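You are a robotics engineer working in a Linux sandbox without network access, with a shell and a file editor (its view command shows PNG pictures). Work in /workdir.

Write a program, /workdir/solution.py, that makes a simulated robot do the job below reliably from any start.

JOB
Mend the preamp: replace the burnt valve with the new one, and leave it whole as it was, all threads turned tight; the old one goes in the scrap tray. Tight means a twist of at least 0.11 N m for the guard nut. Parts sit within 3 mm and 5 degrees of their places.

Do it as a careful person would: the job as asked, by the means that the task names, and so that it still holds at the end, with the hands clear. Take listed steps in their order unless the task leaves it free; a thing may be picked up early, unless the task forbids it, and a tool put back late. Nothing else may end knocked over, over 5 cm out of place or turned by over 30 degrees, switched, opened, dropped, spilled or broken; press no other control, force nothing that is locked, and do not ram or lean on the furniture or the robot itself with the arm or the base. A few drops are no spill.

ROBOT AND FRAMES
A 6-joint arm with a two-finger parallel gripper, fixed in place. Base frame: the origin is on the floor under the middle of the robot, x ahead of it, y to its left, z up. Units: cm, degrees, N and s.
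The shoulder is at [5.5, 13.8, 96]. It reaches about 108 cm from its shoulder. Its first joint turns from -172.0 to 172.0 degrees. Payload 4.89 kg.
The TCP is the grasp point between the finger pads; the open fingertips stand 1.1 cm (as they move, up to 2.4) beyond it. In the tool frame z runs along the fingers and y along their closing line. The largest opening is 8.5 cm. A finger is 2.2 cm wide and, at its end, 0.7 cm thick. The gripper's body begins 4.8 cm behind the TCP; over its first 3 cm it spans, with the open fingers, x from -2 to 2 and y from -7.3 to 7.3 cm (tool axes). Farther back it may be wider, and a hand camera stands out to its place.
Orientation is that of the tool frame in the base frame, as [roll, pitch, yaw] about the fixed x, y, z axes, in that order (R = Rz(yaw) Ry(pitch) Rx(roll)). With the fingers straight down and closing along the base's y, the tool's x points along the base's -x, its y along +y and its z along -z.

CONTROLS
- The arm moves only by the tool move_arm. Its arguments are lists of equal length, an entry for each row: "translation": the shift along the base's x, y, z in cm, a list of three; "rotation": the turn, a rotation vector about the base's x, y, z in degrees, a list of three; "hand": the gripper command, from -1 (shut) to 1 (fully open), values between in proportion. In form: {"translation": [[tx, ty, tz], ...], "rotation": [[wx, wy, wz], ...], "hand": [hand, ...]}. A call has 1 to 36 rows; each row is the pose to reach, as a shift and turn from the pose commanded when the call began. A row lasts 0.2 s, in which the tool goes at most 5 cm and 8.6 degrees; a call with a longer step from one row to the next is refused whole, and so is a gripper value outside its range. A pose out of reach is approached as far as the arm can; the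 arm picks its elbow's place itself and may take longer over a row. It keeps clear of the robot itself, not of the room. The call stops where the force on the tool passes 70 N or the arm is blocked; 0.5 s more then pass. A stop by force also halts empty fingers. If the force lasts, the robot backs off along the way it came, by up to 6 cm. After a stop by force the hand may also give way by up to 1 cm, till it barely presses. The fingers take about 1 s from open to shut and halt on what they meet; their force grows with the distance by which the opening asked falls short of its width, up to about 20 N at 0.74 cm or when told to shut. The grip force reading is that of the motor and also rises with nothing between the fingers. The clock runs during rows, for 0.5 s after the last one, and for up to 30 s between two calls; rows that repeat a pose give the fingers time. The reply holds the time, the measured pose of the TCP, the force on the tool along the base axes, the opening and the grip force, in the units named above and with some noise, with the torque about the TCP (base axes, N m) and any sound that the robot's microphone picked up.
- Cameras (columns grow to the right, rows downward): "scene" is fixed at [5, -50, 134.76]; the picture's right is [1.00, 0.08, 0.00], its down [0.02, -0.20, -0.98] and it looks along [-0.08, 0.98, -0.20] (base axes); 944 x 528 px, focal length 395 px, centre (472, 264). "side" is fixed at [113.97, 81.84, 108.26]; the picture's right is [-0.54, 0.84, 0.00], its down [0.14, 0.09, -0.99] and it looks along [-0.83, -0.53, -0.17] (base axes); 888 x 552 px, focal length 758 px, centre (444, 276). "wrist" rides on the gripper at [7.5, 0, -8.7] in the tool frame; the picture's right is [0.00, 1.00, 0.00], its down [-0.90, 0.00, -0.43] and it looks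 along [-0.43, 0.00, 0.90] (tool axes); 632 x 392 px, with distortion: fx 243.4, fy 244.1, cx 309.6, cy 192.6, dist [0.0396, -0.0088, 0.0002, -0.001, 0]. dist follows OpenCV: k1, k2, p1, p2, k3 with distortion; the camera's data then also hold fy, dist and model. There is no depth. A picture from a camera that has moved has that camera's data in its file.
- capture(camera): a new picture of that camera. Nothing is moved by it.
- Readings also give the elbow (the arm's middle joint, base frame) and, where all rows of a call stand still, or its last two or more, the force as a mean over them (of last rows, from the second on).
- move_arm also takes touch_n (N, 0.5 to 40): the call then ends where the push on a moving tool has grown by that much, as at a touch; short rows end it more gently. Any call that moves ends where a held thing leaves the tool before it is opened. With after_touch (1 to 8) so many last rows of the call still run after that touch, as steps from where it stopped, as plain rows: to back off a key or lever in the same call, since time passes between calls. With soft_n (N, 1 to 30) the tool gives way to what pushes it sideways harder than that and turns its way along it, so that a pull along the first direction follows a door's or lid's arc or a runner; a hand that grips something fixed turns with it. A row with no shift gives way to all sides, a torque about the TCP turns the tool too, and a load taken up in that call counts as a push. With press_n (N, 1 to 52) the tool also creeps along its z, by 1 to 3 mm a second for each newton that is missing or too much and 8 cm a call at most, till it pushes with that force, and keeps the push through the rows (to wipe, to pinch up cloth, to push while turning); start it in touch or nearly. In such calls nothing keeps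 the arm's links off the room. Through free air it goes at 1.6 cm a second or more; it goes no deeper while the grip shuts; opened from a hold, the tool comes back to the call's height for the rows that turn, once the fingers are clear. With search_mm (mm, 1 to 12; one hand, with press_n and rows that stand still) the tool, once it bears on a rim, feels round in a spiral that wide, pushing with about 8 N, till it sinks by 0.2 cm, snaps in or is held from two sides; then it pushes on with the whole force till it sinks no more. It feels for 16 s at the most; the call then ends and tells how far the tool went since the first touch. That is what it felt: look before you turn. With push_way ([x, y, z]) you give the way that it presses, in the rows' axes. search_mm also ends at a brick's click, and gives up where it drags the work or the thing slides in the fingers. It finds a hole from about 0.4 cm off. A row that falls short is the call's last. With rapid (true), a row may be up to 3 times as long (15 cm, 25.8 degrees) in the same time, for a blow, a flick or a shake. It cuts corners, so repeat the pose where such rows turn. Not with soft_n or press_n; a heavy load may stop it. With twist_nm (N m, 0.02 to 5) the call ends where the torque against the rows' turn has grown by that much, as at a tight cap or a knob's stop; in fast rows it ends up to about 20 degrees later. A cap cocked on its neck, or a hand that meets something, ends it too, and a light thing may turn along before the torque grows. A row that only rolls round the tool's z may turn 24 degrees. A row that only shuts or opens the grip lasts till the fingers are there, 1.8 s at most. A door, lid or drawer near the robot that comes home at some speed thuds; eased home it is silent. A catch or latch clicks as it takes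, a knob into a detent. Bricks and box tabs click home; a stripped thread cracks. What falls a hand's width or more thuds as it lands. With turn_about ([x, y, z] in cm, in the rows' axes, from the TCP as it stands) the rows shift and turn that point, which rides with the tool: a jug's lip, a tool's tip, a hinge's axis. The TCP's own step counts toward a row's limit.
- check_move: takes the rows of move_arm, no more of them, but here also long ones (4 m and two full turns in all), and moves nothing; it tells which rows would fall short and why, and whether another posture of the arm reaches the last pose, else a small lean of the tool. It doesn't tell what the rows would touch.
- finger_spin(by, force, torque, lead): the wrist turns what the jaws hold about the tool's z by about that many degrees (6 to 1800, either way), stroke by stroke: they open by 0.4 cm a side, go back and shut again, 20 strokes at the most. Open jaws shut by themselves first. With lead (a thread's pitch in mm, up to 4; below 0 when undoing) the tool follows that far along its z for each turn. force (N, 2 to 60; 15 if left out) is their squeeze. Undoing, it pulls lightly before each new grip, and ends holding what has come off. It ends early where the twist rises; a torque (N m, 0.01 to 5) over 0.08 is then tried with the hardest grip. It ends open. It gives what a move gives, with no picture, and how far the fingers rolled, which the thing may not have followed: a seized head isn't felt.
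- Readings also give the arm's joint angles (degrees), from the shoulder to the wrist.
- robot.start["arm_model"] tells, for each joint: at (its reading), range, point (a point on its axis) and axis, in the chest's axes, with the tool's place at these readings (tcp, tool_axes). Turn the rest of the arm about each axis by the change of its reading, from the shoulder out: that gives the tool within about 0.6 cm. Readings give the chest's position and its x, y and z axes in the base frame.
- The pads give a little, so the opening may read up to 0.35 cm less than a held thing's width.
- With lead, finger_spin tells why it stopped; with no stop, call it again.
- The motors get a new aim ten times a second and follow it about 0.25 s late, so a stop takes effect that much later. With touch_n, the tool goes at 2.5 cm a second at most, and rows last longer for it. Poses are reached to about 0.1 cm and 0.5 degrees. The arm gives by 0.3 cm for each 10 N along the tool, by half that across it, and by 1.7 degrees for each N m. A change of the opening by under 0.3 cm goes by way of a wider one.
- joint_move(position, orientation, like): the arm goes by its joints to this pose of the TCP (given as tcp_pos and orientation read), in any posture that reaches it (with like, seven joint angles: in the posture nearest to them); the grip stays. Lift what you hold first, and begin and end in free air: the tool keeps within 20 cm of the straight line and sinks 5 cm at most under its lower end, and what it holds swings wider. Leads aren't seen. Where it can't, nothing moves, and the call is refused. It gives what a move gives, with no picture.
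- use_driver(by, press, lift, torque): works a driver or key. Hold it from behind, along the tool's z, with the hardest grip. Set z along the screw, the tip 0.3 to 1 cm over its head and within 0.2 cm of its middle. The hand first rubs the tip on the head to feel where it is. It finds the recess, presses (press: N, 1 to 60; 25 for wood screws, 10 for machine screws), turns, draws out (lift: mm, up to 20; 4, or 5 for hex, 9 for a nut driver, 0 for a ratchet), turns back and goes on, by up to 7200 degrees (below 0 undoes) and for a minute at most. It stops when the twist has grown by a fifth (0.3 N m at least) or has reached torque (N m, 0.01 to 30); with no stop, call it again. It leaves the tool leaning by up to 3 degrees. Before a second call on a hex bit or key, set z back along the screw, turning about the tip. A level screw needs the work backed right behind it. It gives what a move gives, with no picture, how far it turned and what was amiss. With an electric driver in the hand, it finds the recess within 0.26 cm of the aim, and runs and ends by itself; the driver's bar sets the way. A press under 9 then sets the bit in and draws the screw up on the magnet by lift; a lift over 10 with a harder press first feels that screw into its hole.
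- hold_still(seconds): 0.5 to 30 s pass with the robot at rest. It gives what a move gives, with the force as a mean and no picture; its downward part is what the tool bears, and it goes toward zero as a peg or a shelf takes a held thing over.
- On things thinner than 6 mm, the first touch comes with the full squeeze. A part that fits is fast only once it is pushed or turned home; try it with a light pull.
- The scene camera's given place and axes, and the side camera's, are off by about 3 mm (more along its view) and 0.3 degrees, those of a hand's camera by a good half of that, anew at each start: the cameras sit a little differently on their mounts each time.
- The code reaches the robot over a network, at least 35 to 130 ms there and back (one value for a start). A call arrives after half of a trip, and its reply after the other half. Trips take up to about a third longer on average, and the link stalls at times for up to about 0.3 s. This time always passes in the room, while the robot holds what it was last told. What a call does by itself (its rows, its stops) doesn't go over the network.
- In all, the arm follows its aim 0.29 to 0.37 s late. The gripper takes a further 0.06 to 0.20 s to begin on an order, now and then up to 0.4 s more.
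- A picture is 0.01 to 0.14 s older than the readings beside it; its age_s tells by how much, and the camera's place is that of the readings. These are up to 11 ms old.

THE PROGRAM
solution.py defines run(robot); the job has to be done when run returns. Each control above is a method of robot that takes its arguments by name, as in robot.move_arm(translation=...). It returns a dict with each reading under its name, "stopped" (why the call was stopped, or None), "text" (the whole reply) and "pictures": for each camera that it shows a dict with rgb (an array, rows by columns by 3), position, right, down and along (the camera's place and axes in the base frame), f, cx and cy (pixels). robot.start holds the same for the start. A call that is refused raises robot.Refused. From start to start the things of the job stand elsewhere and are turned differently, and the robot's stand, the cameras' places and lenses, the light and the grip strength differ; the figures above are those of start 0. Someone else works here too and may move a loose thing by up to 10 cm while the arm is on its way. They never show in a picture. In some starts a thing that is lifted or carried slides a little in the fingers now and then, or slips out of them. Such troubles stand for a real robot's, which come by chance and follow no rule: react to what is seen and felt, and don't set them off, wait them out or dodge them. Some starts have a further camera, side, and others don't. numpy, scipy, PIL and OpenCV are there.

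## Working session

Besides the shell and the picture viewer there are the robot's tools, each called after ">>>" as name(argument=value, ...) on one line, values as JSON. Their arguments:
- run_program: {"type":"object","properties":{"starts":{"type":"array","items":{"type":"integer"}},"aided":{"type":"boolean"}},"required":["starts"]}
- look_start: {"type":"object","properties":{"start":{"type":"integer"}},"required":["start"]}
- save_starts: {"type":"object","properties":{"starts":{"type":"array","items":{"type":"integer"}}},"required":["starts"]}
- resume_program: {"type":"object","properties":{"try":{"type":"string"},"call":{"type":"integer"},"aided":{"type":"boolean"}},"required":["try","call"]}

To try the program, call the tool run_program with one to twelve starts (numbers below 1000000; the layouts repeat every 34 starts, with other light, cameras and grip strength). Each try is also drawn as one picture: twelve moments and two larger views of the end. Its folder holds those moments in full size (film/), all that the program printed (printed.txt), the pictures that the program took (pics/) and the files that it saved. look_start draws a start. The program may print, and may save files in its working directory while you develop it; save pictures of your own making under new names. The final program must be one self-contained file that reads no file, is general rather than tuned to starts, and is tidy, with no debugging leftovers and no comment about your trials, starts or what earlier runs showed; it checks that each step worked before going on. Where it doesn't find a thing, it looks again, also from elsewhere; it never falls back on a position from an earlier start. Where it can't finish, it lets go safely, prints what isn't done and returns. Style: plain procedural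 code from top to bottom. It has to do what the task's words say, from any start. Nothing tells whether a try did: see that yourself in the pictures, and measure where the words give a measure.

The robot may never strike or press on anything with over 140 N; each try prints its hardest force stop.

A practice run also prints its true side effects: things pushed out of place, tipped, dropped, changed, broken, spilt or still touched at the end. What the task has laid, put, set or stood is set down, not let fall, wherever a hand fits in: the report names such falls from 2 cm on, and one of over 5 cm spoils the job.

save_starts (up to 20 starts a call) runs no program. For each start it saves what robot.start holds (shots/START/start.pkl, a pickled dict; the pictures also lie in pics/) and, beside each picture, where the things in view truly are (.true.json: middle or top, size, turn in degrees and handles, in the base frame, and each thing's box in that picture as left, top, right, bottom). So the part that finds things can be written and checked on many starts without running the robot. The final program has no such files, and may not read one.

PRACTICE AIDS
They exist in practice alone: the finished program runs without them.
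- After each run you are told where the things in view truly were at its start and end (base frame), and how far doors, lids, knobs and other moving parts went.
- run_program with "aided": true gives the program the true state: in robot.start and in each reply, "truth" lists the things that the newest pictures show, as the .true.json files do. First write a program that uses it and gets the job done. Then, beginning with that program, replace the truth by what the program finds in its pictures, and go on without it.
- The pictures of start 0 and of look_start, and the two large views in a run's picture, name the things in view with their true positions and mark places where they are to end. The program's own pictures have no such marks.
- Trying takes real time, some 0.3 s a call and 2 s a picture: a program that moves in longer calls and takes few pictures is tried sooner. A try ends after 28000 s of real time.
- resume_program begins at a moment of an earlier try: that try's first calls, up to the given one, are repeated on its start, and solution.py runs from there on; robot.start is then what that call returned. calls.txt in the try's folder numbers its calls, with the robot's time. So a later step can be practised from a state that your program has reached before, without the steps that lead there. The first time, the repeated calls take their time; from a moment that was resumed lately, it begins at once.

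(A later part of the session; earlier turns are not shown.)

```bash
cd /workdir; cat src/30_see.py src/35_look.py
```

```text
# ---------------------------------------------------------------- measuring in pictures

def camera(pic):
    """Corrected place and axes of the camera that took a picture."""
    R = np.array([pic["right"], pic["down"], pic["along"]]).T
    return pic["position"] + R @ MOUNT[:3], R @ turn(MOUNT[3:])


def project(pic, points):
    place, R = camera(pic)
    q = (points - place) @ R
    x, y = (q[..., k] / np.maximum(q[..., 2], 0.1) for k in (0, 1))
    k1, k2, p1, p2, k3 = pic["dist"]
    s = np.minimum(x * x + y * y, 4)
    gain = 1 + s * (k1 + s * (k2 + s * k3))
    return np.stack([pic["f"] * (x * gain + 2 * p1 * x * y + p2 * (s + 2 * x * x)) + pic["cx"],
                     pic["fy"] * (y * gain + 2 * p2 * x * y + p1 * (s + 2 * y * y)) + pic["cy"]], -1)


def ray(pic, uv):
    """Direction of sight through a pixel, scaled to drop by one."""
    xy = (np.array(uv) - [pic["cx"], pic["cy"]]) / [pic["f"], pic["fy"]]
    s = xy @ xy
    direction = camera(pic)[1] @ np.r_[xy / (1 + s * (pic["dist"][0] + s * pic["dist"][1])), 1]
    return direction / max(-direction[2], 0.05)


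def sample(image, uv):
    flat = uv.reshape(len(uv), -1, 2).astype(np.float32)
    values = cv2.remap(image, flat[..., 0], flat[..., 1], cv2.INTER_LINEAR if image.ndim == 2 else cv2.INTER_CUBIC)
    return values.reshape(uv.shape[:-1] + image.shape[2:])


def eye_of(pic, pose):
    """The camera's place in a thing's own frame."""
    return (camera(pic)[0] - pose[:3]) @ spin_z(pose[3])


def in_sight(shape, eye, points, owner):
    """Which points are hidden by no piece of the shape, other than the one that they lie on."""
    seen = np.ones(len(points), bool)
    for index, (low, high) in enumerate(solids(shape)):
        ends = (np.array([low - [0.1, 0.1, -0.1], high + [0.1, 0.1, -0.1]])[:, None] - points) / (eye - points + 1e-9)
        enter, leave = ends.min(0).max(1), ends.max(0).min(1)
        seen &= (owner == index) | (leave < np.maximum(enter, 0))
    return seen


def outline(shape, eye, feet=False):
    """Points, directions and tints of the edges that stand out when a shape is seen from the eye."""
    rims, pieces = [], []
    angle = np.arange(36) * np.pi / 18
    circle = np.stack([np.cos(angle), np.sin(angle), 0 * angle], 1)
    for x0, x1, y0, y1, z0, z1, radius, _ in shape["boxes"]:
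        gap = min(0.25, (x1 - x0) / 10)
        xs, ys = (np.arange(low + 1.6 * gap, high - 1.4 * gap, gap) for low, high in ((x0, x1), (y0, y1)))
        rim = np.array([(x, y, z1, 0, n, 0, radius) for x in xs for y, n in ((y0, -1), (y1, 1))]
                       + [(x, y, z1, n, 0, 0, min(radius, 0.25)) for y in ys for x, n in ((x0, -1), (x1, 1))])
        rims.append((rim[:, :3], rim[:, 3:6], z0, rim[:, 6:]))
    for x, y, r, z0, z1, radius in shape["rounds"]:
        rims.append(([x, y, z1] + r * circle, circle, z0, radius))
    for index, (points, normals, z0, radius) in enumerate(rims):
        facing = ((eye - points) * normals).sum(1)
        sight = (eye[2] - points[:, 2:]) * normals - facing[:, None] * UP
        rounded = points + radius * (sight / np.linalg.norm(sight, axis=1, keepdims=True) - normals - UP)
        pieces.append((index, rounded[facing < 0], normals[facing < 0]))
        if feet:
            pieces.append((index, (points * [1, 1, 0] + z0 * UP)[facing > 0], normals[facing > 0]))
    pieces += [(-1, [x, y, z] + r * circle[::3], circle[::3]) for x, y, r, z in shape["holes"]]
    owner = np.concatenate([np.full(len(points), index) for index, points, _ in pieces])
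    points, normals = (np.vstack([piece[k] for piece in pieces]) for k in (1, 2))
    seen = in_sight(shape, eye, points, owner)
    tints = np.array([box[7] for box in shape["boxes"]] + [0] * (len(shape["rounds"]) + 1))
    return points[seen], np.cross(UP, normals[seen]), tints[owner[seen]]


def edges(pic, points, directions, tints, reach):
    """For each model point: the nearest clear edge in the picture, its normal and a weight. Shadows count for little."""
    uv = project(pic, points)
    along = project(pic, points + 0.01 * directions) - uv
    along /= np.linalg.norm(along, axis=1, keepdims=True) + 1e-9
    normal = along[:, ::-1] * [1, -1]
    offset = np.arange(-reach - 1, reach + 1.01, 0.25)
    grid = uv[:, None, None] + offset[:, None, None] * normal[:, None, None] + np.array([[-1.2], [0], [1.2]]) * along[:, None, None]
    light = sample(pic["light"], grid).mean(2)
    change = light[:, 4:] - light[:, :-4]
    change = np.linalg.norm(change - 0.75 * (change @ pic["hue"])[..., None] * pic["hue"], axis=2)
    change *= 250 / (np.linalg.norm(light, axis=2).mean(1, keepdims=True) + 0.005) ** 0.55
    before, peak, after, offset = change[:, :-2], change[:, 1:-1], change[:, 2:], offset[3:-3]
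    redness = sample(pic["tones"], grid).mean(2)[..., 0]
    valid = (peak >= before) & (peak > after) & (tints[:, None] * (redness[:, 6:] - redness[:, :-6]) >= 0)
    merit = np.where(valid, np.sqrt(peak), 0) * np.exp(-0.5 * (offset / reach) ** 2)
    best = np.arange(len(uv)), merit.argmax(1)
    a, b, c = before[best], peak[best], after[best]
    shift = offset[best[1]] + 0.125 * np.clip((a - c) / np.minimum(a - 2 * b + c, -1e-6), -2, 2)
    return uv + shift[:, None] * normal, normal, np.clip((b - 2) / 4, 0, 1) * (merit[best] > 0)


def fit(pics, shape, pose, free=(0, 1, 3), reaches=(5, 3, 2, 1.5), mount=False, feet=False):
    """Fit a shape's pose, and the camera's mounting if asked, to the pictures.

    Also gives a merit: the geometric mean of the shares of lengthwise and of crosswise edges that are met.
    """
    pose, free = np.array(pose, float), list(free)
    for reach in reaches:
        found, lengthwise = [], []
        for pic in pics:
            points, directions, tints = outline(shape, eye_of(pic, pose), feet)
            clear = sample(pic["clear"], project(pic, placed(points, pose))[None])[0] > 0
            if clear.any():
                lengthwise += list(np.abs(directions[clear, 0]) > 0.7)
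                points, directions = points[clear], directions[clear] @ spin_z(pose[3]).T
                found.append((pic, points, *edges(pic, placed(points, pose), directions, tints[clear], reach)))
        if len(lengthwise) < 12:
            return pose, 0.0
        weight = np.concatenate([item[4] for item in found])

        def misses(values):
            pose[free] = values[:len(free)]
            if mount:
                MOUNT[:] = values[len(free):]
            return np.concatenate([((project(pic, placed(points, pose)) - uv) * normal).sum(1) for pic, points, uv, normal, _ in found])

        start = np.r_[pose[free], MOUNT if mount else []]
        rest = np.r_[pose[free], np.zeros(6 * mount)]
        solution = least_squares(lambda change: np.r_[weight * misses(start + change), 0.5 * (start + change - rest)],
                                 0 * start, loss="cauchy", f_scale=reach / 4, max_nfev=8)
        left = misses(start + solution.x)
    S["dbg"] = found, left
    met, lengthwise = weight * (np.abs(left) < 0.7), np.array(lengthwise)
    return pose, np.sqrt(np.prod([np.r_[met[way], met.mean()].mean() for way in (lengthwise, ~lengthwise)]))


# ---------------------------------------------------------------- taking pictures

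def corners(low, high):
    return np.array(list(product(*zip(low, high))), float)


def develop(pic, clear):
    """Add to a picture its linear light, its tones against the bench's wood, and the mask of what is in clear view."""
    rgb = pic["rgb"].astype(np.float32) + 4
    red, green, blue = np.log(cv2.GaussianBlur(rgb, (0, 0), 0.8)).transpose(2, 0, 1)
    tones = np.dstack([red - green, green - blue, green])
    wood = (clear > 0) & (np.abs(tones[..., 0] - 0.26) < 0.18) & (np.abs(tones[..., 1] - 0.58) < 0.3)
    if wood.sum() > 2000:
        S["wood"] = np.median(tones[wood & (green >= np.median(green[wood]))], 0)
    hue = unit(np.exp(2.2 * np.array([S["wood"][0], 0, -S["wood"][1]])))
    return dict(pic, clear=clear, tones=tones - S["wood"], hue=hue, light=cv2.GaussianBlur((rgb / 255) ** 2.2, (0, 0), 0.6))


def look(wanted=None):
    """A picture from the wrist, with a mask over the hand, its load and the things that may hide the wanted one."""
    pic = S["robot"].capture(camera="wrist")["pictures"]["wrist"]
    (at, axes), opening = measured(), S["reading"]["opening"]
    hulls = [at + corners(*box) @ axes.T for box in hand_solids(opening, opening)[:5]]
    if S["load"] not in (None, wanted):
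        hulls += [at + (S["foot"] + corners(*box) @ S["upright"].T) @ axes.T for box in solids(shape_of(S["load"]))]
    if wanted is None or wanted not in ("preamp", S["load"]):
        hulls += [placed(corners(*box), WHERE[name]) for name in set(WHERE) - {wanted} for box in solids(shape_of(name))]
    clear = np.ones(pic["rgb"].shape[:2], np.uint8)
    for hull in hulls:
        cv2.fillConvexPoly(clear, cv2.convexHull(np.clip(project(pic, hull), -5000, 5000).astype(np.int32)), 0)
    return develop(pic, cv2.erode(clear, np.ones((7, 7)), borderValue=0))


def viewpoint(target, yaws, ahead, height):
    """The tool pose that puts the target that far to the camera's side, at the first of the yaws that reach allows."""
    choices = []
    for rank, yaw in enumerate(yaws):
        R = pointing(yaw)
        wish = np.r_[target[:2], max(safe_height(), S["bench"] + height)] - ahead * R[:, 0]
        p = within_reach(wish + 0.3 * outward(wish), R) - 0.3 * outward(wish)
        off = (wish - p) @ R
        choices.append((0.4 * rank + abs(off[0]) + 0.3 * abs(off[1]) + 100 * (not reachable(p, R, 0)), rank, p, R))
    return min(choices)[2:]


def look_at(name, target, yaws, ahead=7.5, height=0.0):
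    travel(*viewpoint(target, yaws, ahead, height), rest=2)
    return look(name)


def heading():
    """The tool's present yaw, followed by ever more different ones."""
    return tilt_and_yaw(S["p"], S["R"])[1] + np.array([0, 30, -30, 60, -60, 90, -90, 120, -120, 150, -150, 180])


def look_outs(name):
    """Pictures of the bench from high up, from one place after another."""
    if not S["load"] and S["width"] < 8.5:
        fingers(8.5)
    for bearing, distance in ((35, 76), (15, 70), (55, 70), (35, 60), (45, 80), (-10, 66)):
        place = S["base"] + spin_z(bearing) @ [distance, 0, 14]
        move([*S["p"][:2], max(S["p"][2], place[2] - 8)], step=2.5)
        move(place, pointing(bearing), rest=2)
        yield look(name)
```

```bash
cd /workdir; cat src/40_find.py src/50_hold.py
```

```text
# ---------------------------------------------------------------- finding things

def coloured(pic, colour):
    low, high = np.array(COLOURS[colour]).T
    return (((pic["tones"] > low) & (pic["tones"] < high)).all(2) & (pic["clear"] > 0)).astype(np.float32)


def level_grid(centre, half, cell):
    """Points of a level square round the centre; rows follow y and columns x."""
    x, y = np.meshgrid(*[np.arange(-half, half + cell / 2, cell)] * 2)
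    return np.dstack([x, y, 0 * x]) + centre


def share(pic, colour, points, pose):
    """Of these points of a thing that are in clear view, the part that shows this colour; a half if none is in view."""
    uv = project(pic, placed(np.array(points, float), pose))[None]
    return (sample(coloured(pic, colour), uv).sum() + 1) / (sample(pic["clear"], uv).sum() + 2) if len(points) else 0.5


def patches(pic, name, ground, count=3):
    """Poses at which a patch of the thing's colour and size shows in a picture, with their scores."""
    colour, length, width, height, middle = LOOKS[kind(name)]
    cell = min(0.3, width / 8)
    place, R = camera(pic)
    drop = place[2] - S["bench"] - ground - height
    grid = level_grid(place + drop * (R[:, 2] * [0.6, 0.6, 0] - UP), min(1.2 * drop, 50), cell)
    mask = sample(coloured(pic, colour), project(pic, grid))
    stamp = level_grid(np.zeros(3), cell * np.ceil((np.hypot(length, width) / 2 + 1) / cell), cell)
    yaws, scores = np.arange(0, 180, 6) if length != width else [0], []
    for yaw in yaws:
        x, y, _ = np.abs(stamp @ spin_z(yaw)).transpose(2, 0, 1)
        beyond = np.maximum(x - length / 2, y - width / 2) if length != width else np.hypot(x, y) - width / 2
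        inside, band = beyond < 0, (beyond > 0) & (beyond < 1)
        kernel = np.float32(inside / inside.sum() - band / band.sum())
        scores.append(cv2.filter2D(mask, -1, kernel, borderType=cv2.BORDER_CONSTANT))
    score, best, poses = np.max(scores, 0), np.argmax(scores, 0), []
    for _ in range(count):
        at = np.unravel_index(score.argmax(), score.shape)
        if score[at] < 0.15:
            break
        for yaw in yaws[best[at]] + np.array([0, 180] if middle.any() else [0]):
            poses.append((score[at], np.r_[grid[at] - height * UP - spin_z(yaw) @ middle, yaw]))
        score[np.linalg.norm(grid - grid[at], axis=2) < width] = 0
    return poses


def closed_preamps(pic):
    """Poses of the closed preamp, with their merit, from each two brass spots that could be its nuts."""
    mask = cv2.morphologyEx(coloured(pic, "brass").astype(np.uint8), cv2.MORPH_CLOSE, np.ones((3, 3)))
    _, _, stats, centres = cv2.connectedComponentsWithStats(mask)
    spots = [ray(pic, centres[k]) for k in np.argsort(-stats[:, 4])[1:15] if stats[k, 4] >= 8]
    lid = [(x, y, GUARD_TOP) for x in (-1.5, 0, 1.5) for y in (-1.5, 0, 1.5)]
    deck = [(x, y, CHASSIS_TOP) for x in range(-11, 5) for y in (-3.3, 3.3)]
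    found = []
    for a, b in permutations(spots, 2):
        drop = 2 * STUD_X / np.linalg.norm(b - a)
        foot = camera(pic)[0] + drop * (a + b) / 2 - (NUT_TOP - 0.2) * UP
        pose = np.r_[foot, np.degrees(np.arctan2(b[1] - a[1], b[0] - a[0]))]
        if 10 < drop < 70 and share(pic, "dark", lid, pose) > 0.6:
            pose, merit = fit([pic], shape_of("preamp"), pose, free=(0, 1, 2, 3), reaches=(3, 2, 1.5))
            found.append((merit + share(pic, "red", deck, pose), pose))
    return found


def right_way_round(pic, name, pose):
    """A penalty for taking one end of the holder or the preamp for the other."""
    if name == "holder":
        angle = np.arange(24) * np.pi / 12
        ring = np.stack([HOLE_SPACING + 1.05 * np.cos(angle), 1.05 * np.sin(angle), 1.2 + 0 * angle], 1)
        return -sample(pic["tones"], project(pic, placed(ring, pose))[None])[0].std(0).sum()
    if name == "preamp":
        return -share(pic, "red", [(x, y, 8) for x in (-10, -9, -8) for y in (-1, 0, 1)], pose)
    return 0.0


def measure(pics, name, pose, reaches=(5, 3, 2, 1.5)):
    return fit(pics, shape_of(name), pose, free=(0, 1) if kind(name) in ("nut", "shield", "valve") else (0, 1, 3), reaches=reaches)


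def best(fits):
    return max(fits, key=lambda item: item[1])


def refine(pics, name, pose):
    """The best of the fits that start from a pose, from a rough fit, and from small changes of that."""
    rough, _ = measure(pics, name, pose, reaches=(8, 5, 3))
    nudges = [(0, 0, 0), (0, 0.2, 0), (0, -0.2, 0), (0, 0, 1.2), (0, 0, -1.2)] + [(x, 0, 0) for x in (-0.9, -0.55, -0.2, 0.2, 0.55, 0.9)]
    starts = [np.r_[placed(np.array([x, y, 0]), rough), rough[3] + yaw] for x, y, yaw in nudges]
    return best(measure(pics, name, start, reaches=(3, 2, 1.5)) for start in (pose, *starts))


def sightings(pic, name, ground=0.0):
    """Poses at which a picture seems to show a thing, with their scores, the likeliest first."""
    found = []
    for score, pose in patches(pic, name, ground):
        pose, merit = measure([pic], name, pose, reaches=(6, 4, 2, 1.5))
        if merit > 0.3:
            found.append((score + merit + right_way_round(pic, name, pose), pose))
    return sorted(found, key=lambda item: -item[0])


def is_there(pics, name, pose, merit):
    """Whether a fitted pose agrees with the pictures in its edges and its colour."""
    colour, length, width, height, middle = LOOKS[kind(name)]
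    face = middle + level_grid(UP, 0.44, 0.04).reshape(-1, 3) * [length, width, height]
    shares = [share(pic, colour, face[in_sight(shape_of(name), eye_of(pic, pose), face, 0)], pose) for pic in pics]
    least_merit, least_share = (0.42, 0.65) if name == "preamp" else (0.56, 0.35)
    return merit > least_merit and np.mean(shares) > least_share


def inspect(name, pose, yaws):
    """Measure a thing from close above the pose; None if it is not there."""
    for _ in range(2):
        if name == "preamp":
            pics = [look_at(name, pose, pose[3] + np.array([90, -90, 60, -60, 120, -120]), 6.5, 18),
                    look_at(name, pose, pose[3] + np.array([0, 180]), 5.5, 18)]
        else:
            pics = [look_at(name, placed(LOOKS[kind(name)][4], pose), yaws)]
        found, merit = refine(pics, name, pose)
        if name == "holder":
            other = np.r_[placed(np.array([HOLE_SPACING, 0, 0]), found), found[3] + 180]
            if right_way_round(pics[0], name, other) > right_way_round(pics[0], name, found):
                found, merit = refine(pics, name, other)
        if not is_there(pics, name, found, merit):
            return None
        if np.linalg.norm(found[:2] - pose[:2]) < 1.5:
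            break
        pose = found
    return found


def overviews(name, last):
    """Pictures in which to seek a thing: round its last place first, if it has one."""
    if last is not None:
        for turned in (0, 90, 180):
            yield look_at(name, last, heading() + turned, ahead=5, height=28)
    yield from look_outs(name)


def locate(name, yaws=None):
    """Bring a thing's pose up to date; if it is not at its last place, seek it.

    The preamp's pose is first measured from many sides, so it is kept while later pictures agree with it.
    """
    yaws = heading() if yaws is None else yaws
    last = WHERE.get(name)
    found = None if last is None else inspect(name, last, yaws)
    views, tried = overviews(name, last), []
    while found is None:
        pic = next(views, None)
        if pic is None:
            raise Lost(name) if name in SEATS else GiveUp(f"the {name} was not found")
        seen = [pose for _, pose in sightings(pic, name) if last is None or np.linalg.norm(pose[:2] - last[:2]) < 25]
        for pose in [pose for pose in seen if name != "preamp" or abs(wrap(pose[3] - last[3])) < 90][:2]:
            if found is None and sum(np.linalg.norm(pose[:2] - old[:2]) < 2 for old in tried) < 2:
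                tried.append(pose)
                found = inspect(name, pose, yaws)
    if name in SEATS:
        found[3] = last[3] + wrap(found[3] - last[3], 180)
    if name == "preamp":
        play = 0.2 if "guard" in FITTED else 0.1
        if np.linalg.norm(found[:2] - last[:2]) < play and abs(wrap(found[3] - last[3])) < 1:
            found = last
    WHERE[name] = found
    return found


def ground_under(point):
    """Height over the bench of the highest known thing under a point."""
    tops = [0.0]
    for name, pose in WHERE.items():
        local = ((point[:3] - pose[:3]) @ spin_z(pose[3]))[:2]
        tops += [high[2] for low, high in solids(shape_of(name)) if (low[:2] < local).all() and (local < high[:2]).all()]
    return max(tops)


def fallen_sightings(pic, name, spot, radius):
    """Sightings near a spot of a part in any way that it can lie, on the bench or on the preamp, the likeliest first."""
    found = []
    for way in [None] + [way for way in TOPPLED if way.endswith(name.split()[-1])]:
        LIES[name] = way
        for ground in (0, CHASSIS_TOP, GUARD_TOP)[:2 + ("guard" in FITTED)]:
            found += [(score, way, pose) for score, pose in sightings(pic, name, ground)
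                      if np.linalg.norm(pose[:2] - spot[:2]) < radius and abs(ground_under(pose) - ground) < 0.3]
    return sorted(found, key=lambda item: -item[0])


def find_fallen(name, spot):
    """Seek a part round a spot and note how it lies; its pose, pointing as nearly as it can like the spot's."""
    for pic in overviews("preamp", spot):
        for _, _, rough in fallen_sightings(pic, name, spot, 30)[:3]:
            close = look_at("preamp", rough, heading(), height=rough[2] - S["bench"] + 14)
            for _, LIES[name], pose in fallen_sightings(close, name, rough, 4)[:1]:
                pose, merit = refine([close], name, pose)
                if is_there([close], name, pose, merit):
                    _, length, width, _, _ = LOOKS[kind(name)]
                    return np.r_[pose[:3], spot[3] + (length != width) * wrap(pose[3] - spot[3], 180)]
    raise GiveUp(f"the {name} was not found after it fell")


def upside_down(name, pose):
    """Whether a guard or shield that stands on the bench fails to show the holes in its top."""
    holes = dict(shape_of(name), boxes=[], rounds=[])
    pics = [look_at("preamp", pose, heading() + turned) for turned in (0, 90)]
    return name in ("guard", "shield") and fit(pics, holes, pose, free=(0, 1), reaches=(1.5,))[1] < 0.5


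def still_there(name):
    """Whether a thing has stayed at its place, seen from where the hand is."""
    pose, merit = measure([look(name)], name, WHERE[name], reaches=(3, 2, 1.5))
    return merit > 0.35 and np.linalg.norm(pose[:2] - WHERE[name][:2]) < 0.4


def find_preamp():
    """Find the closed preamp, learn the bench's height from it, and true up the camera's mounting on it."""
    for pic in look_outs("preamp"):
        merit, pose = max(closed_preamps(pic), key=lambda item: item[0], default=(0, None))
        if merit < 0.95:
            continue
        S["bench"] = pose[2] + 1
        pics = [look_at("preamp", pose, pose[3] + np.array([90, -90]), ahead=6, height=27)]
        merit, pose = max(closed_preamps(pics[0]), key=lambda item: item[0], default=(0, None))
        if merit < 0.95:
            continue
        S["bench"] = pose[2] + 0.5
        for yaw, ahead, height in ((180, 4, 25), (180, 3, 0), (135, 4, 18), (90, 7.5, 0), (45, 4, 18), (0, 4, 25), (0, 3, 0)):
            pics.append(look_at("preamp", pose, pose[3] + yaw + np.array([0, 180]), ahead, height))
        shape = shape_of("preamp")
        pose, _ = fit(pics, shape, pose, reaches=(8, 6, 4, 3), mount=True)
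        if min(fit([pic], shape, pose, reaches=(1.5,))[1] for pic in pics) < 0.4:
            MOUNT[:] = 0
            continue
        fingers(0)
        travel(pose[:3], S["R"])
        if move(pose[:3] + (GUARD_TOP + 1.2) * UP, step=0.15, touch_n=2):
            pose[2] = S["bench"] = measured()[0][2] - 2.4 - GUARD_TOP
            WHERE["preamp"], _ = fit(pics, shape, pose, reaches=(6, 4, 3, 2, 1.5, 1.5), mount=True)
        rise()
        fingers(8.5)
        if "preamp" in WHERE:
            return
    raise GiveUp("the preamp was not found")


def bare_bench(pic, grid):
    """For each point of a grid on the bench, how far it is from anything that a picture does not show as plain wood."""
    shade = cv2.GaussianBlur(np.log(pic["rgb"][..., 1].astype(np.float32) + 4), (0, 0), 0.7)
    dy, dx = np.gradient(shade)
    xx, xy, yy = (cv2.GaussianBlur(product_, (0, 0), 3) for product_ in (dx * dx, dx * dy, dy * dy))
    speckle = np.sqrt(np.maximum((xx + yy) / 2 - np.hypot((xx - yy) / 2, xy), 0))
    plain = cv2.medianBlur((coloured(pic, "wood") * (speckle < 0.008)).astype(np.uint8), 5)
    bare = cv2.copyMakeBorder(sample(plain, project(pic, grid)), 1, 1, 1, 1, cv2.BORDER_CONSTANT, value=0)
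    return cv2.distanceTransform(bare, cv2.DIST_L2, 5)[1:-1, 1:-1] * (grid[0, 1, 0] - grid[0, 0, 0])


# ---------------------------------------------------------------- handling parts

def grip_pose(name, foot, yaw, lean):
    """The tool pose that has the middle of the pads on a part's axis."""
    R = pointing(yaw, lean)
    return foot[:3] + (PARTS[kind(name)]["grip"] - 1.4) * UP - 1.4 * R[:, 2], R


@lru_cache
def hand_points(width):
    """Points all over the hand, in the tool frame, as it opens and shuts on this width."""
    points = []
    for box in hand_solids(width, width + 2):
        grid = np.array(list(product(*[np.linspace(a, b, int(abs(b - a)) + 2) for a, b in zip(*box)])))
        points.append(grid[((grid == box[0]) | (grid == box[1])).any(1)])
    return np.vstack(points)


def clearance(points, foot):
    """Least distance from points to the known things, save those that the part at this foot stands on or is."""
    least = np.inf
    for name, pose in WHERE.items():
        local, own = ((q - pose[:3]) @ spin_z(pose[3]) for q in (points, foot[:3]))
        for low, high in solids(shape_of(name)):
            if (own[:2] < low[:2]).any() or (own[:2] > high[:2]).any():
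                least = min(least, np.linalg.norm(local - np.clip(local, low, high), axis=1).min())
    return least


def grip_cost(name, foot, yaw, lean):
    """How poorly a grip suits: without bound if it is out of reach, if the hand has no room or if the wrist would hang low."""
    part = PARTS[kind(name)]
    p, R = grip_pose(name, foot, yaw, lean)
    wrist = p[2] - S["hand"] * R[2, 2] - S["wrist"] * max(0, R[:, 2] @ outward(p))
    if not reachable(p + 1.2 * UP, R, 0.15) or wrist < S["bench"] + NUT_TOP + 5.5:
        return np.inf
    hand = hand_points(part["width"]) @ R.T
    top = np.r_[p[:2], S["bench"] + NUT_TOP + 1.2 + part["grip"]]
    room = min(clearance(within_reach(q, R) + hand, foot) for q in (p, (p + top) / 2))
    return np.inf if room < 0.2 else 0.6 * np.linalg.norm(within_reach(top, R) - top) + 3 * max(0, 1.5 - room)


def choose_grip(name, stations):
    """A lean that suits all stations (foot, yaws in order of liking), and the first one's yaw."""
    most = PARTS[kind(name)]["lean"]
    least, choice = np.inf, None
    for lean in [S["lean"]] if S["load"] else [most * k / 6 for k in sorted(range(-6, 7), key=abs)]:
        total = 1.4 * abs(lean) / most
        if total < least:
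            picks = [min((grip_cost(name, foot, yaw, lean) + 0.01 * rank, yaw) for rank, yaw in enumerate(yaws))
                     for foot, yaws in stations]
            total += sum(pick[0] for pick in picks)
            if total < least:
                least, choice = total, (lean, picks[0][1])
    if choice is None:
        raise GiveUp(f"there is no way to get at the {name} or its place")
    return choice


def any_yaw(first):
    return first + np.array(sorted(range(-165, 181, 15), key=abs))


def sideways(place):
    """Yaws, led by those that point across the arm's reach, where the hand can lean far both ways."""
    across = posture(place, pointing(0))[1] + np.array([90, -90])
    return np.r_[across, any_yaw(across[0])]


def straddle(name, foot, yaw, lean):
    """Bring the open fingers down on both sides of a part; whether the way was free."""
    p, R = grip_pose(name, foot, yaw, lean)
    travel(p, R)
    fingers(PARTS[kind(name)]["width"] + 2)
    if descend(p + 0.3 * UP):
        rise()
        return False
    settle(p, R)
    return True


def centre(name, foot, yaw):
    """Shut the fingers on a round part crosswise to the grip that is to follow; where that leaves its foot."""
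    lean, across = choose_grip(name, [(foot, yaw + np.array([90, -90, 60, -60, 0]))])
    if not straddle(name, foot, across, lean):
        return foot
    fingers(0)
    at, axes = measured()
    fingers(PARTS[kind(name)]["width"] + 2)
    return foot + (at - foot) @ axes[:, 1] * axes[:, 1] * [1, 1, 0]


def take_up(name, foot, lean):
    """Shut the fingers on a part, and if it is held, note where it sits in them."""
    width = PARTS[kind(name)]["width"]
    if abs(fingers(0) - width) > 0.4:
        fingers(width + 2)
        rise()
        return False
    at, axes = measured()
    S.update(load=name, lean=lean, foot=(foot[:3] - at) @ axes * [1, 0, 1], upright=pointing(0, lean).T)
    WHERE.pop(name, None)
    FITTED.discard(name)
    return True


def load_foot():
    at, axes = measured()
    return at + axes @ S["foot"]


def release():
    width, S["load"] = PARTS[kind(S["load"])]["width"], None
    fingers(width + 1.6)
    rise()


def set_down(foot, yaw, highest=1.1, ground=None):
    """Stand the load at a place and let go, provided that it meets its ground there, at about the right height."""
    R = pointing(yaw, S["lean"])
    p = foot[:3] - R @ S["foot"]
    travel(p, R)
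    touched = descend(p + 1.2 * UP) or move(p - 2 * UP, step=0.15, touch_n=2)
    if not touched or load_foot()[2] - foot[2] > highest or (ground and not still_there(ground)):
        rise()
        return False
    release()
    return True


def best_place(pic, name, refused):
    """The place for a part that a picture shows as bare, roomy and near the preamp, yet out of the hand's way."""
    radius = max(np.linalg.norm(high[:2]) for _, high in solids(shape_of(name)))
    grid = level_grid(WHERE["preamp"][:3], 50, 0.5)
    room = bare_bench(pic, grid) - radius
    reach = np.linalg.norm((grid - S["base"])[..., :2], axis=2)
    cost = np.linalg.norm(grid - WHERE["preamp"][:3], axis=2) + 8 * np.maximum(0, 4 - room) + np.maximum(0, reach - 80)
    for tall in (WHERE["preamp"][:3], placed(np.array([-9, 0, 0]), WHERE["preamp"]), WHERE["holder"][:3], WHERE["tray"][:3]):
        cost += 4 * np.maximum(0, 14 - np.linalg.norm(grid - tall, axis=2))
    good = (room > 0.5) & (reach > 45) & (reach < 87)
    for place in refused:
        if place is not None:
            good &= np.linalg.norm(grid - place, axis=2) > radius + 10
    return grid[good][cost[good].argmin()] if good.any() else None


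def free_place(name, refused=()):
    """Look for a place for a part; a nut leaves the best one for the guard."""
    for pic in look_outs(None):
        kept = best_place(pic, "guard", []) if kind(name) == "nut" and "guard" in FITTED else None
        place = best_place(pic, name, [kept, *refused])
        if place is not None:
            return place
    raise GiveUp(f"there is no bare place for the {name}")


def resting_place(name, refused=()):
    """Where a part stands while it is off the preamp: the burnt valve in the tray, on its near side if that is far off."""
    if name != "burnt valve":
        return free_place(name, refused)
    middle = locate("tray")[:3] + TRAY_FLOOR * UP
    return middle - np.clip((np.linalg.norm((middle - S["base"])[:2]) - 90) / 4, 0, 1.8) * outward(middle)


def put_aside(place=None, yaws=None):
    """Stand the load at its resting place, and note where, with the tool's yaw."""
    name, refused = S["load"], []
    for highest in (1.1, 1.1, 1.6):
        if place is None:
            place = resting_place(name, refused)
        _, yaw = choose_grip(name, [(place, any_yaw(heading()[0]) if yaws is None else yaws)])
        if set_down(place, yaw, highest, "tray" if name == "burnt valve" else None):
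            if name != "burnt valve":
                WHERE[name] = np.r_[place, yaw]
            return
        refused.append(place)
        place = None
    raise GiveUp(f"the {name} could not be set down")


def tip_over(name, pose):
    """Give a part a quarter turn that raises the end to which its pose points; whether the hand could get at it.

    The hand leans by 45 degrees one way to take it and the other way to set it down; its camera is low where the grip is high.
    """
    _, length, width, height, _ = LOOKS[kind(name)]
    along, lean = spin_z(pose[3])[:, 0], 45 if height <= length else -45
    yaw = pose[3] + 180 * (lean < 0)
    pads = pose[:3] + max(length / 2 - 1.5, 0.3) * along + max(height - 1.5, 1.7) * UP
    foot = pads - (PARTS[kind(name)]["grip"] - 1.4) * UP
    if grip_cost(name, foot, yaw, lean) == np.inf:
        return False
    place = free_place(name)
    if not (straddle(name, foot, yaw, lean) and take_up(name, pose[:3] + height / 2 * UP - length / 2 * along, -lean)):
        return False
    put_aside(place, sideways(place))
    WHERE[name][3] += 180 * (lean < 0)
    return True


def bring_out(name, pose):
    """Lift a part from above and set it down with room about it, lying across the arm's reach."""
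    place = resting_place(name)
    yaws = any_yaw(heading()[0]) if kind(name) in ("nut", "shield", "valve") else pose[3] + np.array([0, 180])
    lean, yaw = choose_grip(name, [(pose, yaws), (place, sideways(place))])
    if straddle(name, pose, yaw, lean) and take_up(name, pose, lean):
        put_aside(place, sideways(place))
        if name in WHERE:
            WHERE[name][3] += pose[3] - yaw


def lead_shift():
    """How far the load stands from its seat, taken at the face that meets the preamp first."""
    lead = PARTS[kind(S["load"])]["lead"] * UP
    return load_foot() + measured()[1] @ S["upright"] @ lead - lead - seat(S["load"])[:3]


def tap(R, aim, height):
    """From this height, lower the load till it touches, aimed that far beside its seat; how far from the seat it stands."""
    lead = PARTS[kind(S["load"])]["lead"] * UP
    settle(seat(S["load"])[:3] + aim + lead + height * UP, R, S["foot"] + S["upright"] @ lead)
    move(S["p"] - (height + 1) * UP, step=0.1, touch_n=2.5)
    return lead_shift()


def follow_slide(R):
    """Note how far the load has slid in the fingers: the shield by sight, other parts by a light touch beside their seat."""
    name, part = S["load"], PARTS[kind(S["load"])]
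    if name != "shield":
        slide = part["missed"] - tap(R, 0.5 * R[:, 1], lead_shift()[2])[2]
        move(S["p"] + 0.3 * UP)
    else:
        move(rest=2)
        pic, pose = look(name), np.r_[load_foot(), 0]
        found, merit = best(fit([pic], shape_of(name), pose + [0, 0, z, 0], free=(1, 2), reaches=(3, 2, 1.5), feet=True)
                            for z in np.arange(-1.6, 1.3, 0.4))
        slide = found[2] - pose[2] if merit > 0.45 and abs(found[2] - pose[2]) > 0.2 else 0
    S["foot"] = S["foot"] + slide * S["upright"] @ UP


def feel_in(yaw):
    """Lower the load onto its seat, tapping round the likeliest places till it goes on; whether it went home."""
    name, part = S["load"], PARTS[kind(S["load"])]
    R = pointing(yaw, S["lean"])
    p = seat(name)[:3] - R @ S["foot"]
    travel(p, R)
    if descend(p + part["free"] * UP, step=0.4, touch_n=3):
        move(S["p"] + 0.4 * UP)
    if lead_shift()[2] > part["free"] + 1.5:
        return False
    S["heard"] = ""
    follow_slide(R)
    shifts = level_grid(np.zeros(3), 0.4, 0.02)
    spread = np.linalg.norm(shifts, axis=2)
    belief = np.exp(-0.5 * (spread / 0.06) ** 2) + 0.06 * np.exp(-0.5 * (spread / 0.15) ** 2)
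    for _ in range(18):
        aim = shifts.reshape(-1, 3)[(cv2.GaussianBlur(belief, (0, 0), 2.5) * (spread < part["seek"])).argmax()]
        shift = tap(R, aim, lead_shift()[2])
        snapped = "snap" in S["heard"] and kind(name) == "valve"
        if snapped or shift[2] < (part["missed"] + part["on"]) / 2:
            touched = move(S["p"] - 1.2 * UP, step=0.1, touch_n=part["push"])
            return touched and (snapped or abs(lead_shift()[2] - part["on"]) < 0.3)
        if shift[2] > part["missed"] + 0.3:
            break
        belief *= 1 - 0.8 * np.exp(-(np.linalg.norm((shifts - shift)[..., :2], axis=2) / 0.07) ** 4)
        move(S["p"] + (max(0, part["missed"] - shift[2]) + 0.25) * UP)
    return False


def spin(by, **limit):
    """Turn the nut between the fingers, following its thread."""
    reading = note(S["robot"].finger_spin(by=by, force=20 if by < 0 else 15, lead=float(np.copysign(0.8, by)), **limit))
    S["width"] = PARTS["nut"]["width"] + 0.9
    return reading
```

```bash
cd /workdir; cat src/60_job.py; cat mk.sh dev/log.py dev/drop.py
```

```text
# ---------------------------------------------------------------- the job

def yaws_on_preamp(name):
    """Nuts are held with the wrist in mid-range; for other parts the fingers close across the line of the studs."""
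    if kind(name) == "nut":
        return [posture(seat(name)[:3], pointing(0))[1]]
    return WHERE["preamp"][3] + np.array([0, 180])


def survey():
    find_preamp()
    locate("holder")
    locate("tray")


def grip_on_seat(name, stations=()):
    """Take hold of a part on the preamp, in a way that also suits these further stations; whether it is held."""
    lean, yaw = choose_grip(name, [(seat(name), yaws_on_preamp(name)), *stations])
    return straddle(name, seat(name), yaw, lean) and take_up(name, seat(name), lean)


def leave_on():
    FITTED.add(S["load"])
    release()


def lift_off():
    """Draw the load straight up from its seat; if it is stuck, leave it there."""
    name = S["load"]
    if move(S["p"] + 1.2 * UP, step=0.3, touch_n=PARTS[kind(name)]["pull"]):
        leave_on()
        raise GiveUp(f"the {name} is stuck")
    rise()


def unscrew(name):
    for _ in range(3):
        stopped = spin(-1800)["stopped"]
        if stopped:
            break
    if "come off" not in (stopped or ""):
        leave_on()
        raise GiveUp(f"the {name} did not come off")
    fingers(0)
    S.update(lean=0, upright=pointing(0).T, foot=PARTS["nut"]["grip"] * UP)


def take_off(name):
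    if name not in FITTED:
        return
    place = resting_place(name)
    for _ in range(3):
        locate("preamp")
        if grip_on_seat(name, [(place, any_yaw(yaws_on_preamp(name)[0]))]):
            break
    else:
        raise Lost(name)
    if kind(name) == "nut":
        unscrew(name)
    lift_off()
    put_aside(place)
    if name in WHERE:
        locate(name)


def fetch(name):
    """Take a part from the bench, or the new valve from its holder."""
    thing = name if name in WHERE else "holder"
    for _ in range(4):
        pose = locate(thing, None if thing == "holder" else WHERE[name][3] + np.array([0, 180]))
        foot = pose[:3] + (HOLDER_FLOOR * UP if thing == "holder" else 0)
        yaws = pose[3] + np.array([0, 180]) if name == "guard" else any_yaw(yaws_on_preamp(name)[0] if thing == "holder" else pose[3])
        lean, yaw = choose_grip(name, [(foot, yaws), (seat(name), yaws_on_preamp(name))])
        travel(foot, pointing(yaw), rest=2)
        if not still_there(thing):
            continue
        if thing not in ("guard", "holder"):
            foot = centre(name, foot, yaw)
        if straddle(name, foot, yaw, lean) and take_up(name, foot, lean):
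            move(S["p"] + 1.2 * UP, step=0.3)
            return
    raise GiveUp(f"the {name} could not be gripped")


def seen_on_seat(name):
    """Whether a part shows on its seat, seen from above it."""
    move(rest=2)
    pose, merit = measure([look("preamp")], name, seat(name), reaches=(4, 2, 1.5))
    return merit > 0.3 and np.linalg.norm(pose[:2] - seat(name)[:2]) < 0.4


def press_valve():
    """Send the new valve home again after it has sprung loose."""
    locate("preamp")
    if not grip_on_seat("new valve"):
        raise Lost("new valve")
    move(S["p"] - 1.2 * UP, step=0.1, touch_n=PARTS["valve"]["push"])
    leave_on()


def tighten(name):
    """Run a nut down its stud and turn it tight; the last, lower torques are for a grip that slips at the first."""
    yaw, lean, rolled = heading()[0], S["lean"], 0
    S["load"] = None
    FITTED.add(name)
    move(S["p"] + 0.05 * UP)
    for by, torque in ((270, 0.15), (900, 0.15), (900, 0.15), (720, 0.15), (540, 0.135), (540, 0.125)):
        reading = spin(by, torque=torque)
        rolled += abs(reading["fingers rolled"])
        if reading["stopped"]:
            break
        height = max(0.15, PARTS["nut"]["on"] - 0.08 * rolled / 360)
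        settle(*grip_pose(name, seat(name)[:3] + height * UP, yaw, lean))
    fingers(3.7)
    rise()
    if "torque" not in (reading["stopped"] or "") or rolled < 1500:
        raise GiveUp(f"the {name} did not turn down tight")


def put_on(name):
    take_off(name)
    fetch(name)
    for last_try in (False, True):
        locate("preamp")
        _, yaw = choose_grip(name, [(seat(name), yaws_on_preamp(name))])
        home = feel_in(yaw)
        loosened = name == "shield" and "pop" in S["heard"]
        if home and not loosened:
            break
        lift_off()
        if loosened or last_try:
            put_aside()
            if loosened:
                press_valve()
            raise GiveUp(f"the {name} did not go on")
    if kind(name) == "nut":
        return tighten(name)
    leave_on()
    if not seen_on_seat(name):
        raise Lost(name)


def in_tray():
    """Whether something lies on the tray's floor."""
    pose = locate("tray")
    floor = level_grid(UP, 1, 0.05).reshape(-1, 3) * [4, 3, TRAY_FLOOR]
    return share(look("tray"), "blue", floor, pose) < 0.95


def retrieve(name):
    """Find a part that has left the fingers, and stand it upright on the bench; the burnt valve goes in the tray."""
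    spot = WHERE.pop(name, np.r_[measured()[0], heading()[0]])
    FITTED.discard(name)
    LIES.pop(name, None)
    if np.linalg.norm(spot[:2] - seat(name)[:2]) < 4 and grip_on_seat(name):
        lift_off()
        return put_aside()
    if name == "burnt valve" and np.linalg.norm(spot[:2] - WHERE["tray"][:2]) < 7 and in_tray():
        return
    for _ in range(9):
        pose = WHERE[name] = find_fallen(name, spot)
        if name == "burnt valve" or pose[2] > S["bench"] + 1:
            bring_out(name, pose)
        elif not LIES[name] and not upside_down(name, pose):
            return
        elif not tip_over(name, pose):
            bring_out(name, pose)
        if name not in WHERE:
            return
        spot = WHERE.pop(name)
    raise GiveUp(f"the {name} could not be stood up again")


def persist(step, name):
    """Do a step, and after a mishap set things right and try it again."""
    lost = None
    for tries_left in range(5, -1, -1):
        try:
            if lost:
                retrieve(lost)
                lost = None
            return step(name)
        except Lost as part:
            lost = str(part)
        except GiveUp:
            if S["load"] or lost or tries_left < 3:
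                raise
            rise()
    raise GiveUp(f"the {lost} keeps slipping")


def let_go():
    """Lower whatever is held till it stands on something, let go of it, and take the hand clear."""
    try:
        if S["load"]:
            rise()
            set_down(free_place(S["load"]), heading()[0], highest=np.inf)
    except (GiveUp, Lost, S["robot"].Refused):
        pass
    try:
        if S["load"]:
            S["load"] = None
            descend(np.r_[S["p"][:2], S["bench"] + 2], step=0.4, touch_n=3)
        fingers(max(S["width"], S["reading"]["opening"] + 1))
        move([*S["p"][:2], max(S["p"][2], S["base"][2] + 8)], step=1.5)
    except (GiveUp, S["robot"].Refused):
        pass


def run(robot):
    S.update(robot=robot, width=8.5, load=None, heard="", wood=np.array([0.26, 0.58, 5.0]))
    FITTED.update({"inner nut", "outer nut", "guard", "shield", "burnt valve"})
    note(robot.start)
    learn_arm(robot.start)
    steps = [(take_off, name) for name in ("outer nut", "inner nut", "guard", "shield", "burnt valve")]
    steps += [(put_on, name) for name in ("new valve", "shield", "guard", "inner nut", "outer nut")]
    try:
        survey()
        while steps:
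            persist(*steps[0])
            steps.pop(0)
        print("Done: the new valve is in, the preamp is closed and tight, and the burnt valve is in the scrap tray.")
    except (GiveUp, Lost, robot.Refused) as reason:
        left = "; ".join(f"{'take off' if step is take_off else 'put on'} the {name}" for step, name in steps)
        print(f"Stopped: {reason}. Not done: {left}.")
    let_go()
cd /workdir; (cat src/*.py; [ -n "$1" ] && echo "_RES=('runs/$1','$2')"; cat dev/log.py $3) > solution.py; python3 -m py_compile solution.py


# ---- dev logging
import pickle, sys, time
np.set_printoptions(precision=2, suppress=True, linewidth=200)
_LOG = open('log.txt', 'w'); _T = {}; _K = {}
def L(*a):
    print(f"{S['reading']['t']:7.1f}", *a, file=_LOG, flush=True)
def _f(v):
    if isinstance(v, dict): return 'pic'
    if isinstance(v, (list, tuple)): return '[' + ' '.join(_f(x) for x in v[:6]) + ']'
    if isinstance(v, np.ndarray): return 'R' if v.ndim > 1 else str(v[:6])
    return f'{v:.2f}' if isinstance(v, float) else str(v)
def _wrap(name, args=True):
    fn = globals()[name]
    def w(*a, **k):
        S['depth'] = S.get('depth', 0) + 1
        try: r = fn(*a, **k)
        finally: S['depth'] -= 1
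        L('  ' * S['depth'] + name, *(map(_f, a[:1] if not args else a)), '->', _f(r)); return r
    globals()[name] = w
for _n in 'locate still_there straddle take_up set_down free_place feel_in seen_on_seat unscrew tighten retrieve press_valve find_preamp is_there find_fallen upside_down tip_over bring_out in_tray centre'.split(): _wrap(_n)
for _n in 'inspect choose_grip'.split(): _wrap(_n, False)
_look = look
def look(wanted=None):
    pic = _look(wanted); got = _C.last
    S['npic'] = S.get('npic', 0) + 1; tag = f"{S['npic']:03d}_{str(wanted).split()[-1]}"; truth = got.get('truth')
    pickle.dump(dict(pic={k: v for k, v in pic.items() if k not in ('light', 'tones')}, truth=truth, mount=MOUNT.copy(), where=dict(WHERE), fitted=set(FITTED), lies=dict(LIES), bench=S.get('bench'), wood=S['wood'],
                     r={k: v for k, v in S['reading'].items() if k not in ('pictures', 'truth')}), open(tag + '.pkl', 'wb'))
    ex = ''
    at, axes = measured()
    for t in truth or []:
        c = np.array(t.get('centre', t.get('top', [0, 0, 0]))); n = t['name']
        if S['load'] and kind(S['load']) == n.split()[-1] and np.linalg.norm(c - at) < 4.5:
            ex += f" inhand {(c - at) @ axes} foot {S['foot']} tilt {t.get('tilt')}"
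        elif n in ('valve preamp', 'valve holder', 'scrap tray', 'scrap'):
            if n in _K and np.linalg.norm(c - _K[n]) > .25: ex += f' MOVED {n} {_K[n]} {c}'
            _K[n] = c
    L('      pic', tag, ex)
    return pic
_note = note
def note(r):
    _note(r); st = (r['stopped'] or '')[:90] if 'stopped' in r else ''
    if 'as much as was asked' in (r.get('stopped') or ''): st = 'TOUCH'
    if st or r.get('heard') or 'fingers rolled' in r:
        L('      *', st, r.get('heard', ''), r['tcp_pos'], r['orientation'], 'F', r['force'], 'w', r['opening'], r.get('fingers rolled', ''),
          ('foot ' + str(lead_shift())) if S.get('load') and np.linalg.norm(load_foot() - seat(S['load'])[:3]) < 7 else '')
    return r
_run = run
def run(robot):
    t0 = time.time()
    try: _run(robot)
    except Exception as e:
        import traceback; L('!!! CRASH', traceback.format_exc()); print('CRASH', repr(e))
    finally:
        L('END', MOUNT, S.get('bench')); print('t', S['reading']['t'], 'real', round(time.time() - t0))
_share = share
def share(pic, colour, points, pose):
    v = _share(pic, colour, points, pose)
    if {'is_there','in_tray'} & set((sys._getframe(1).f_code.co_name, sys._getframe(2).f_code.co_name)): L('        share', colour, round(float(v), 2), len(points))
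    return v
import os
class _Count:
    def __init__(s, rb): s.rb = rb; s.n = 0; s.Refused = rb.Refused; s.start = rb.start
    def __getattr__(s, k):
        fn = getattr(s.rb, k)
        def w(*a, **kw):
            s.n += 1; s.last = fn(*a, **kw); return s.last
        return w
_RES = globals().get('_RES')
def _step(name):
    fn = globals()[name]
    def w(*a):
        global _RES
        key = (a[0].__name__ + ':' + a[1]) if a else name
        if _RES:
            if key != _RES[1]: return
            d = pickle.load(open(f'/workdir/{_RES[0]}/state_{key}.pk', 'rb')); _RES = None
            S.update(d['S']); WHERE.clear(); WHERE.update(d['W']); FITTED.clear(); FITTED.update(d['F']); MOUNT[:] = d['M']; LIES.update(d.get('LI', {})); _C.n = d['n']
        else:
            move()
        pickle.dump(dict(S={k: v for k, v in S.items() if k not in ('robot', 'reading', 'dbg', 'depth')}, W=WHERE, LI=LIES, F=FITTED, M=MOUNT, n=_C.n), open(f'state_{key}.pk', 'wb'))
        L('=== STEP', key, 'call', _C.n, 'real', round(time.time() - _T0))
        return fn(*a)
    globals()[name] = w
for _n in 'survey persist'.split(): _step(_n)
for _c in (GiveUp, Lost):
    _c.__init__ = lambda s, m: (L('!!!', type(s).__name__, m), Exception.__init__(s, m))[1]
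_fs = follow_slide
def follow_slide(R):
    f = S['foot']; _fs(R); L('    follow_slide', f, S['foot'])
_measure = measure
def measure(pics, name, pose, **k):
    r = _measure(pics, name, pose, **k)
    if sys._getframe(1).f_code.co_name in ('still_there', 'seen_on_seat'): L('        measure', name, r[0] - pose, round(float(r[1]), 2))
    return r
_refine = refine
def refine(pics, name, pose):
    r = _refine(pics, name, pose); L('        refine', name, r[0] - pose, round(float(r[1]), 2)); return r
_fsi = fallen_sightings
def fallen_sightings(pic, name, spot, radius):
    r = _fsi(pic, name, spot, radius)
    tr = [(t['centre'], t['yaw'], t['tilt']) for t in _C.last.get('truth') or [] if t['name'].split()[-1] == name.split()[-1] and np.linalg.norm(np.array(t['centre'][:2]) - spot[:2]) < 25 and (t['name'] == name or 'valve' not in name)]
    L('        fallen', [f'{s:.2f} {w} {p.round(1)}' for s, w, p in r[:4]], 'TRUE', tr); return r
_run2 = run
def run(robot):
    global _C, _T0
    _C = _Count(robot); _T0 = time.time()
    if 'arm_model' not in robot.start: robot.start.update({k: v for k, v in pickle.load(open('/workdir/shots/0/start.pkl', 'rb')).items() if k == 'arm_model'})
    _run2(_C)

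# ---- dev: drops made by opening the fingers in mid-carry
_rng = None; _DONE = {}
_tr = travel
def travel(p, R, rest=0):
    global _rng, CARRY
    if _rng is None: _rng = np.random.default_rng(int(S['robot'].start['pictures']['wrist']['rgb'].sum()))
    name = S['load']
    if name and name not in _DONE and np.linalg.norm((p - S['p'])[:2]) > 8 and 'inner' not in name:
        _DONE[name] = 1; rise(); speed = _rng.choice([1.0, 3.5]); f = _rng.uniform(0.55, 0.9) if name != 'new valve' else _rng.uniform(0.35, 0.6)
        q = np.r_[p[:2], S['p'][2]]; d = np.linalg.norm(q - S['p']); n = max(1, int(round(f * d / speed))); u = unit(q - S['p']) * speed
        w = PARTS[kind(name)]['width']; hands = [-1.0] * n + [min(1, (w + 2) / 4.25 - 1)] * 3
        r = note(S['robot'].move_arm(translation=[(u * (k + 1)).tolist() for k in range(n + 3)][-36:], rotation=[[0, 0, 0]] * len(hands), hand=hands))
        L('!!! DROP', name, 'speed', speed); fingers(0)
    _tr(p, R, rest)
_ps = persist
def persist(step, name):
    try: _ps(step, name)
    except (GiveUp, Lost):
        if S['load']: raise
        rise(); LIES.clear()
    if name == 'new valve': raise GiveUp('enough')
```

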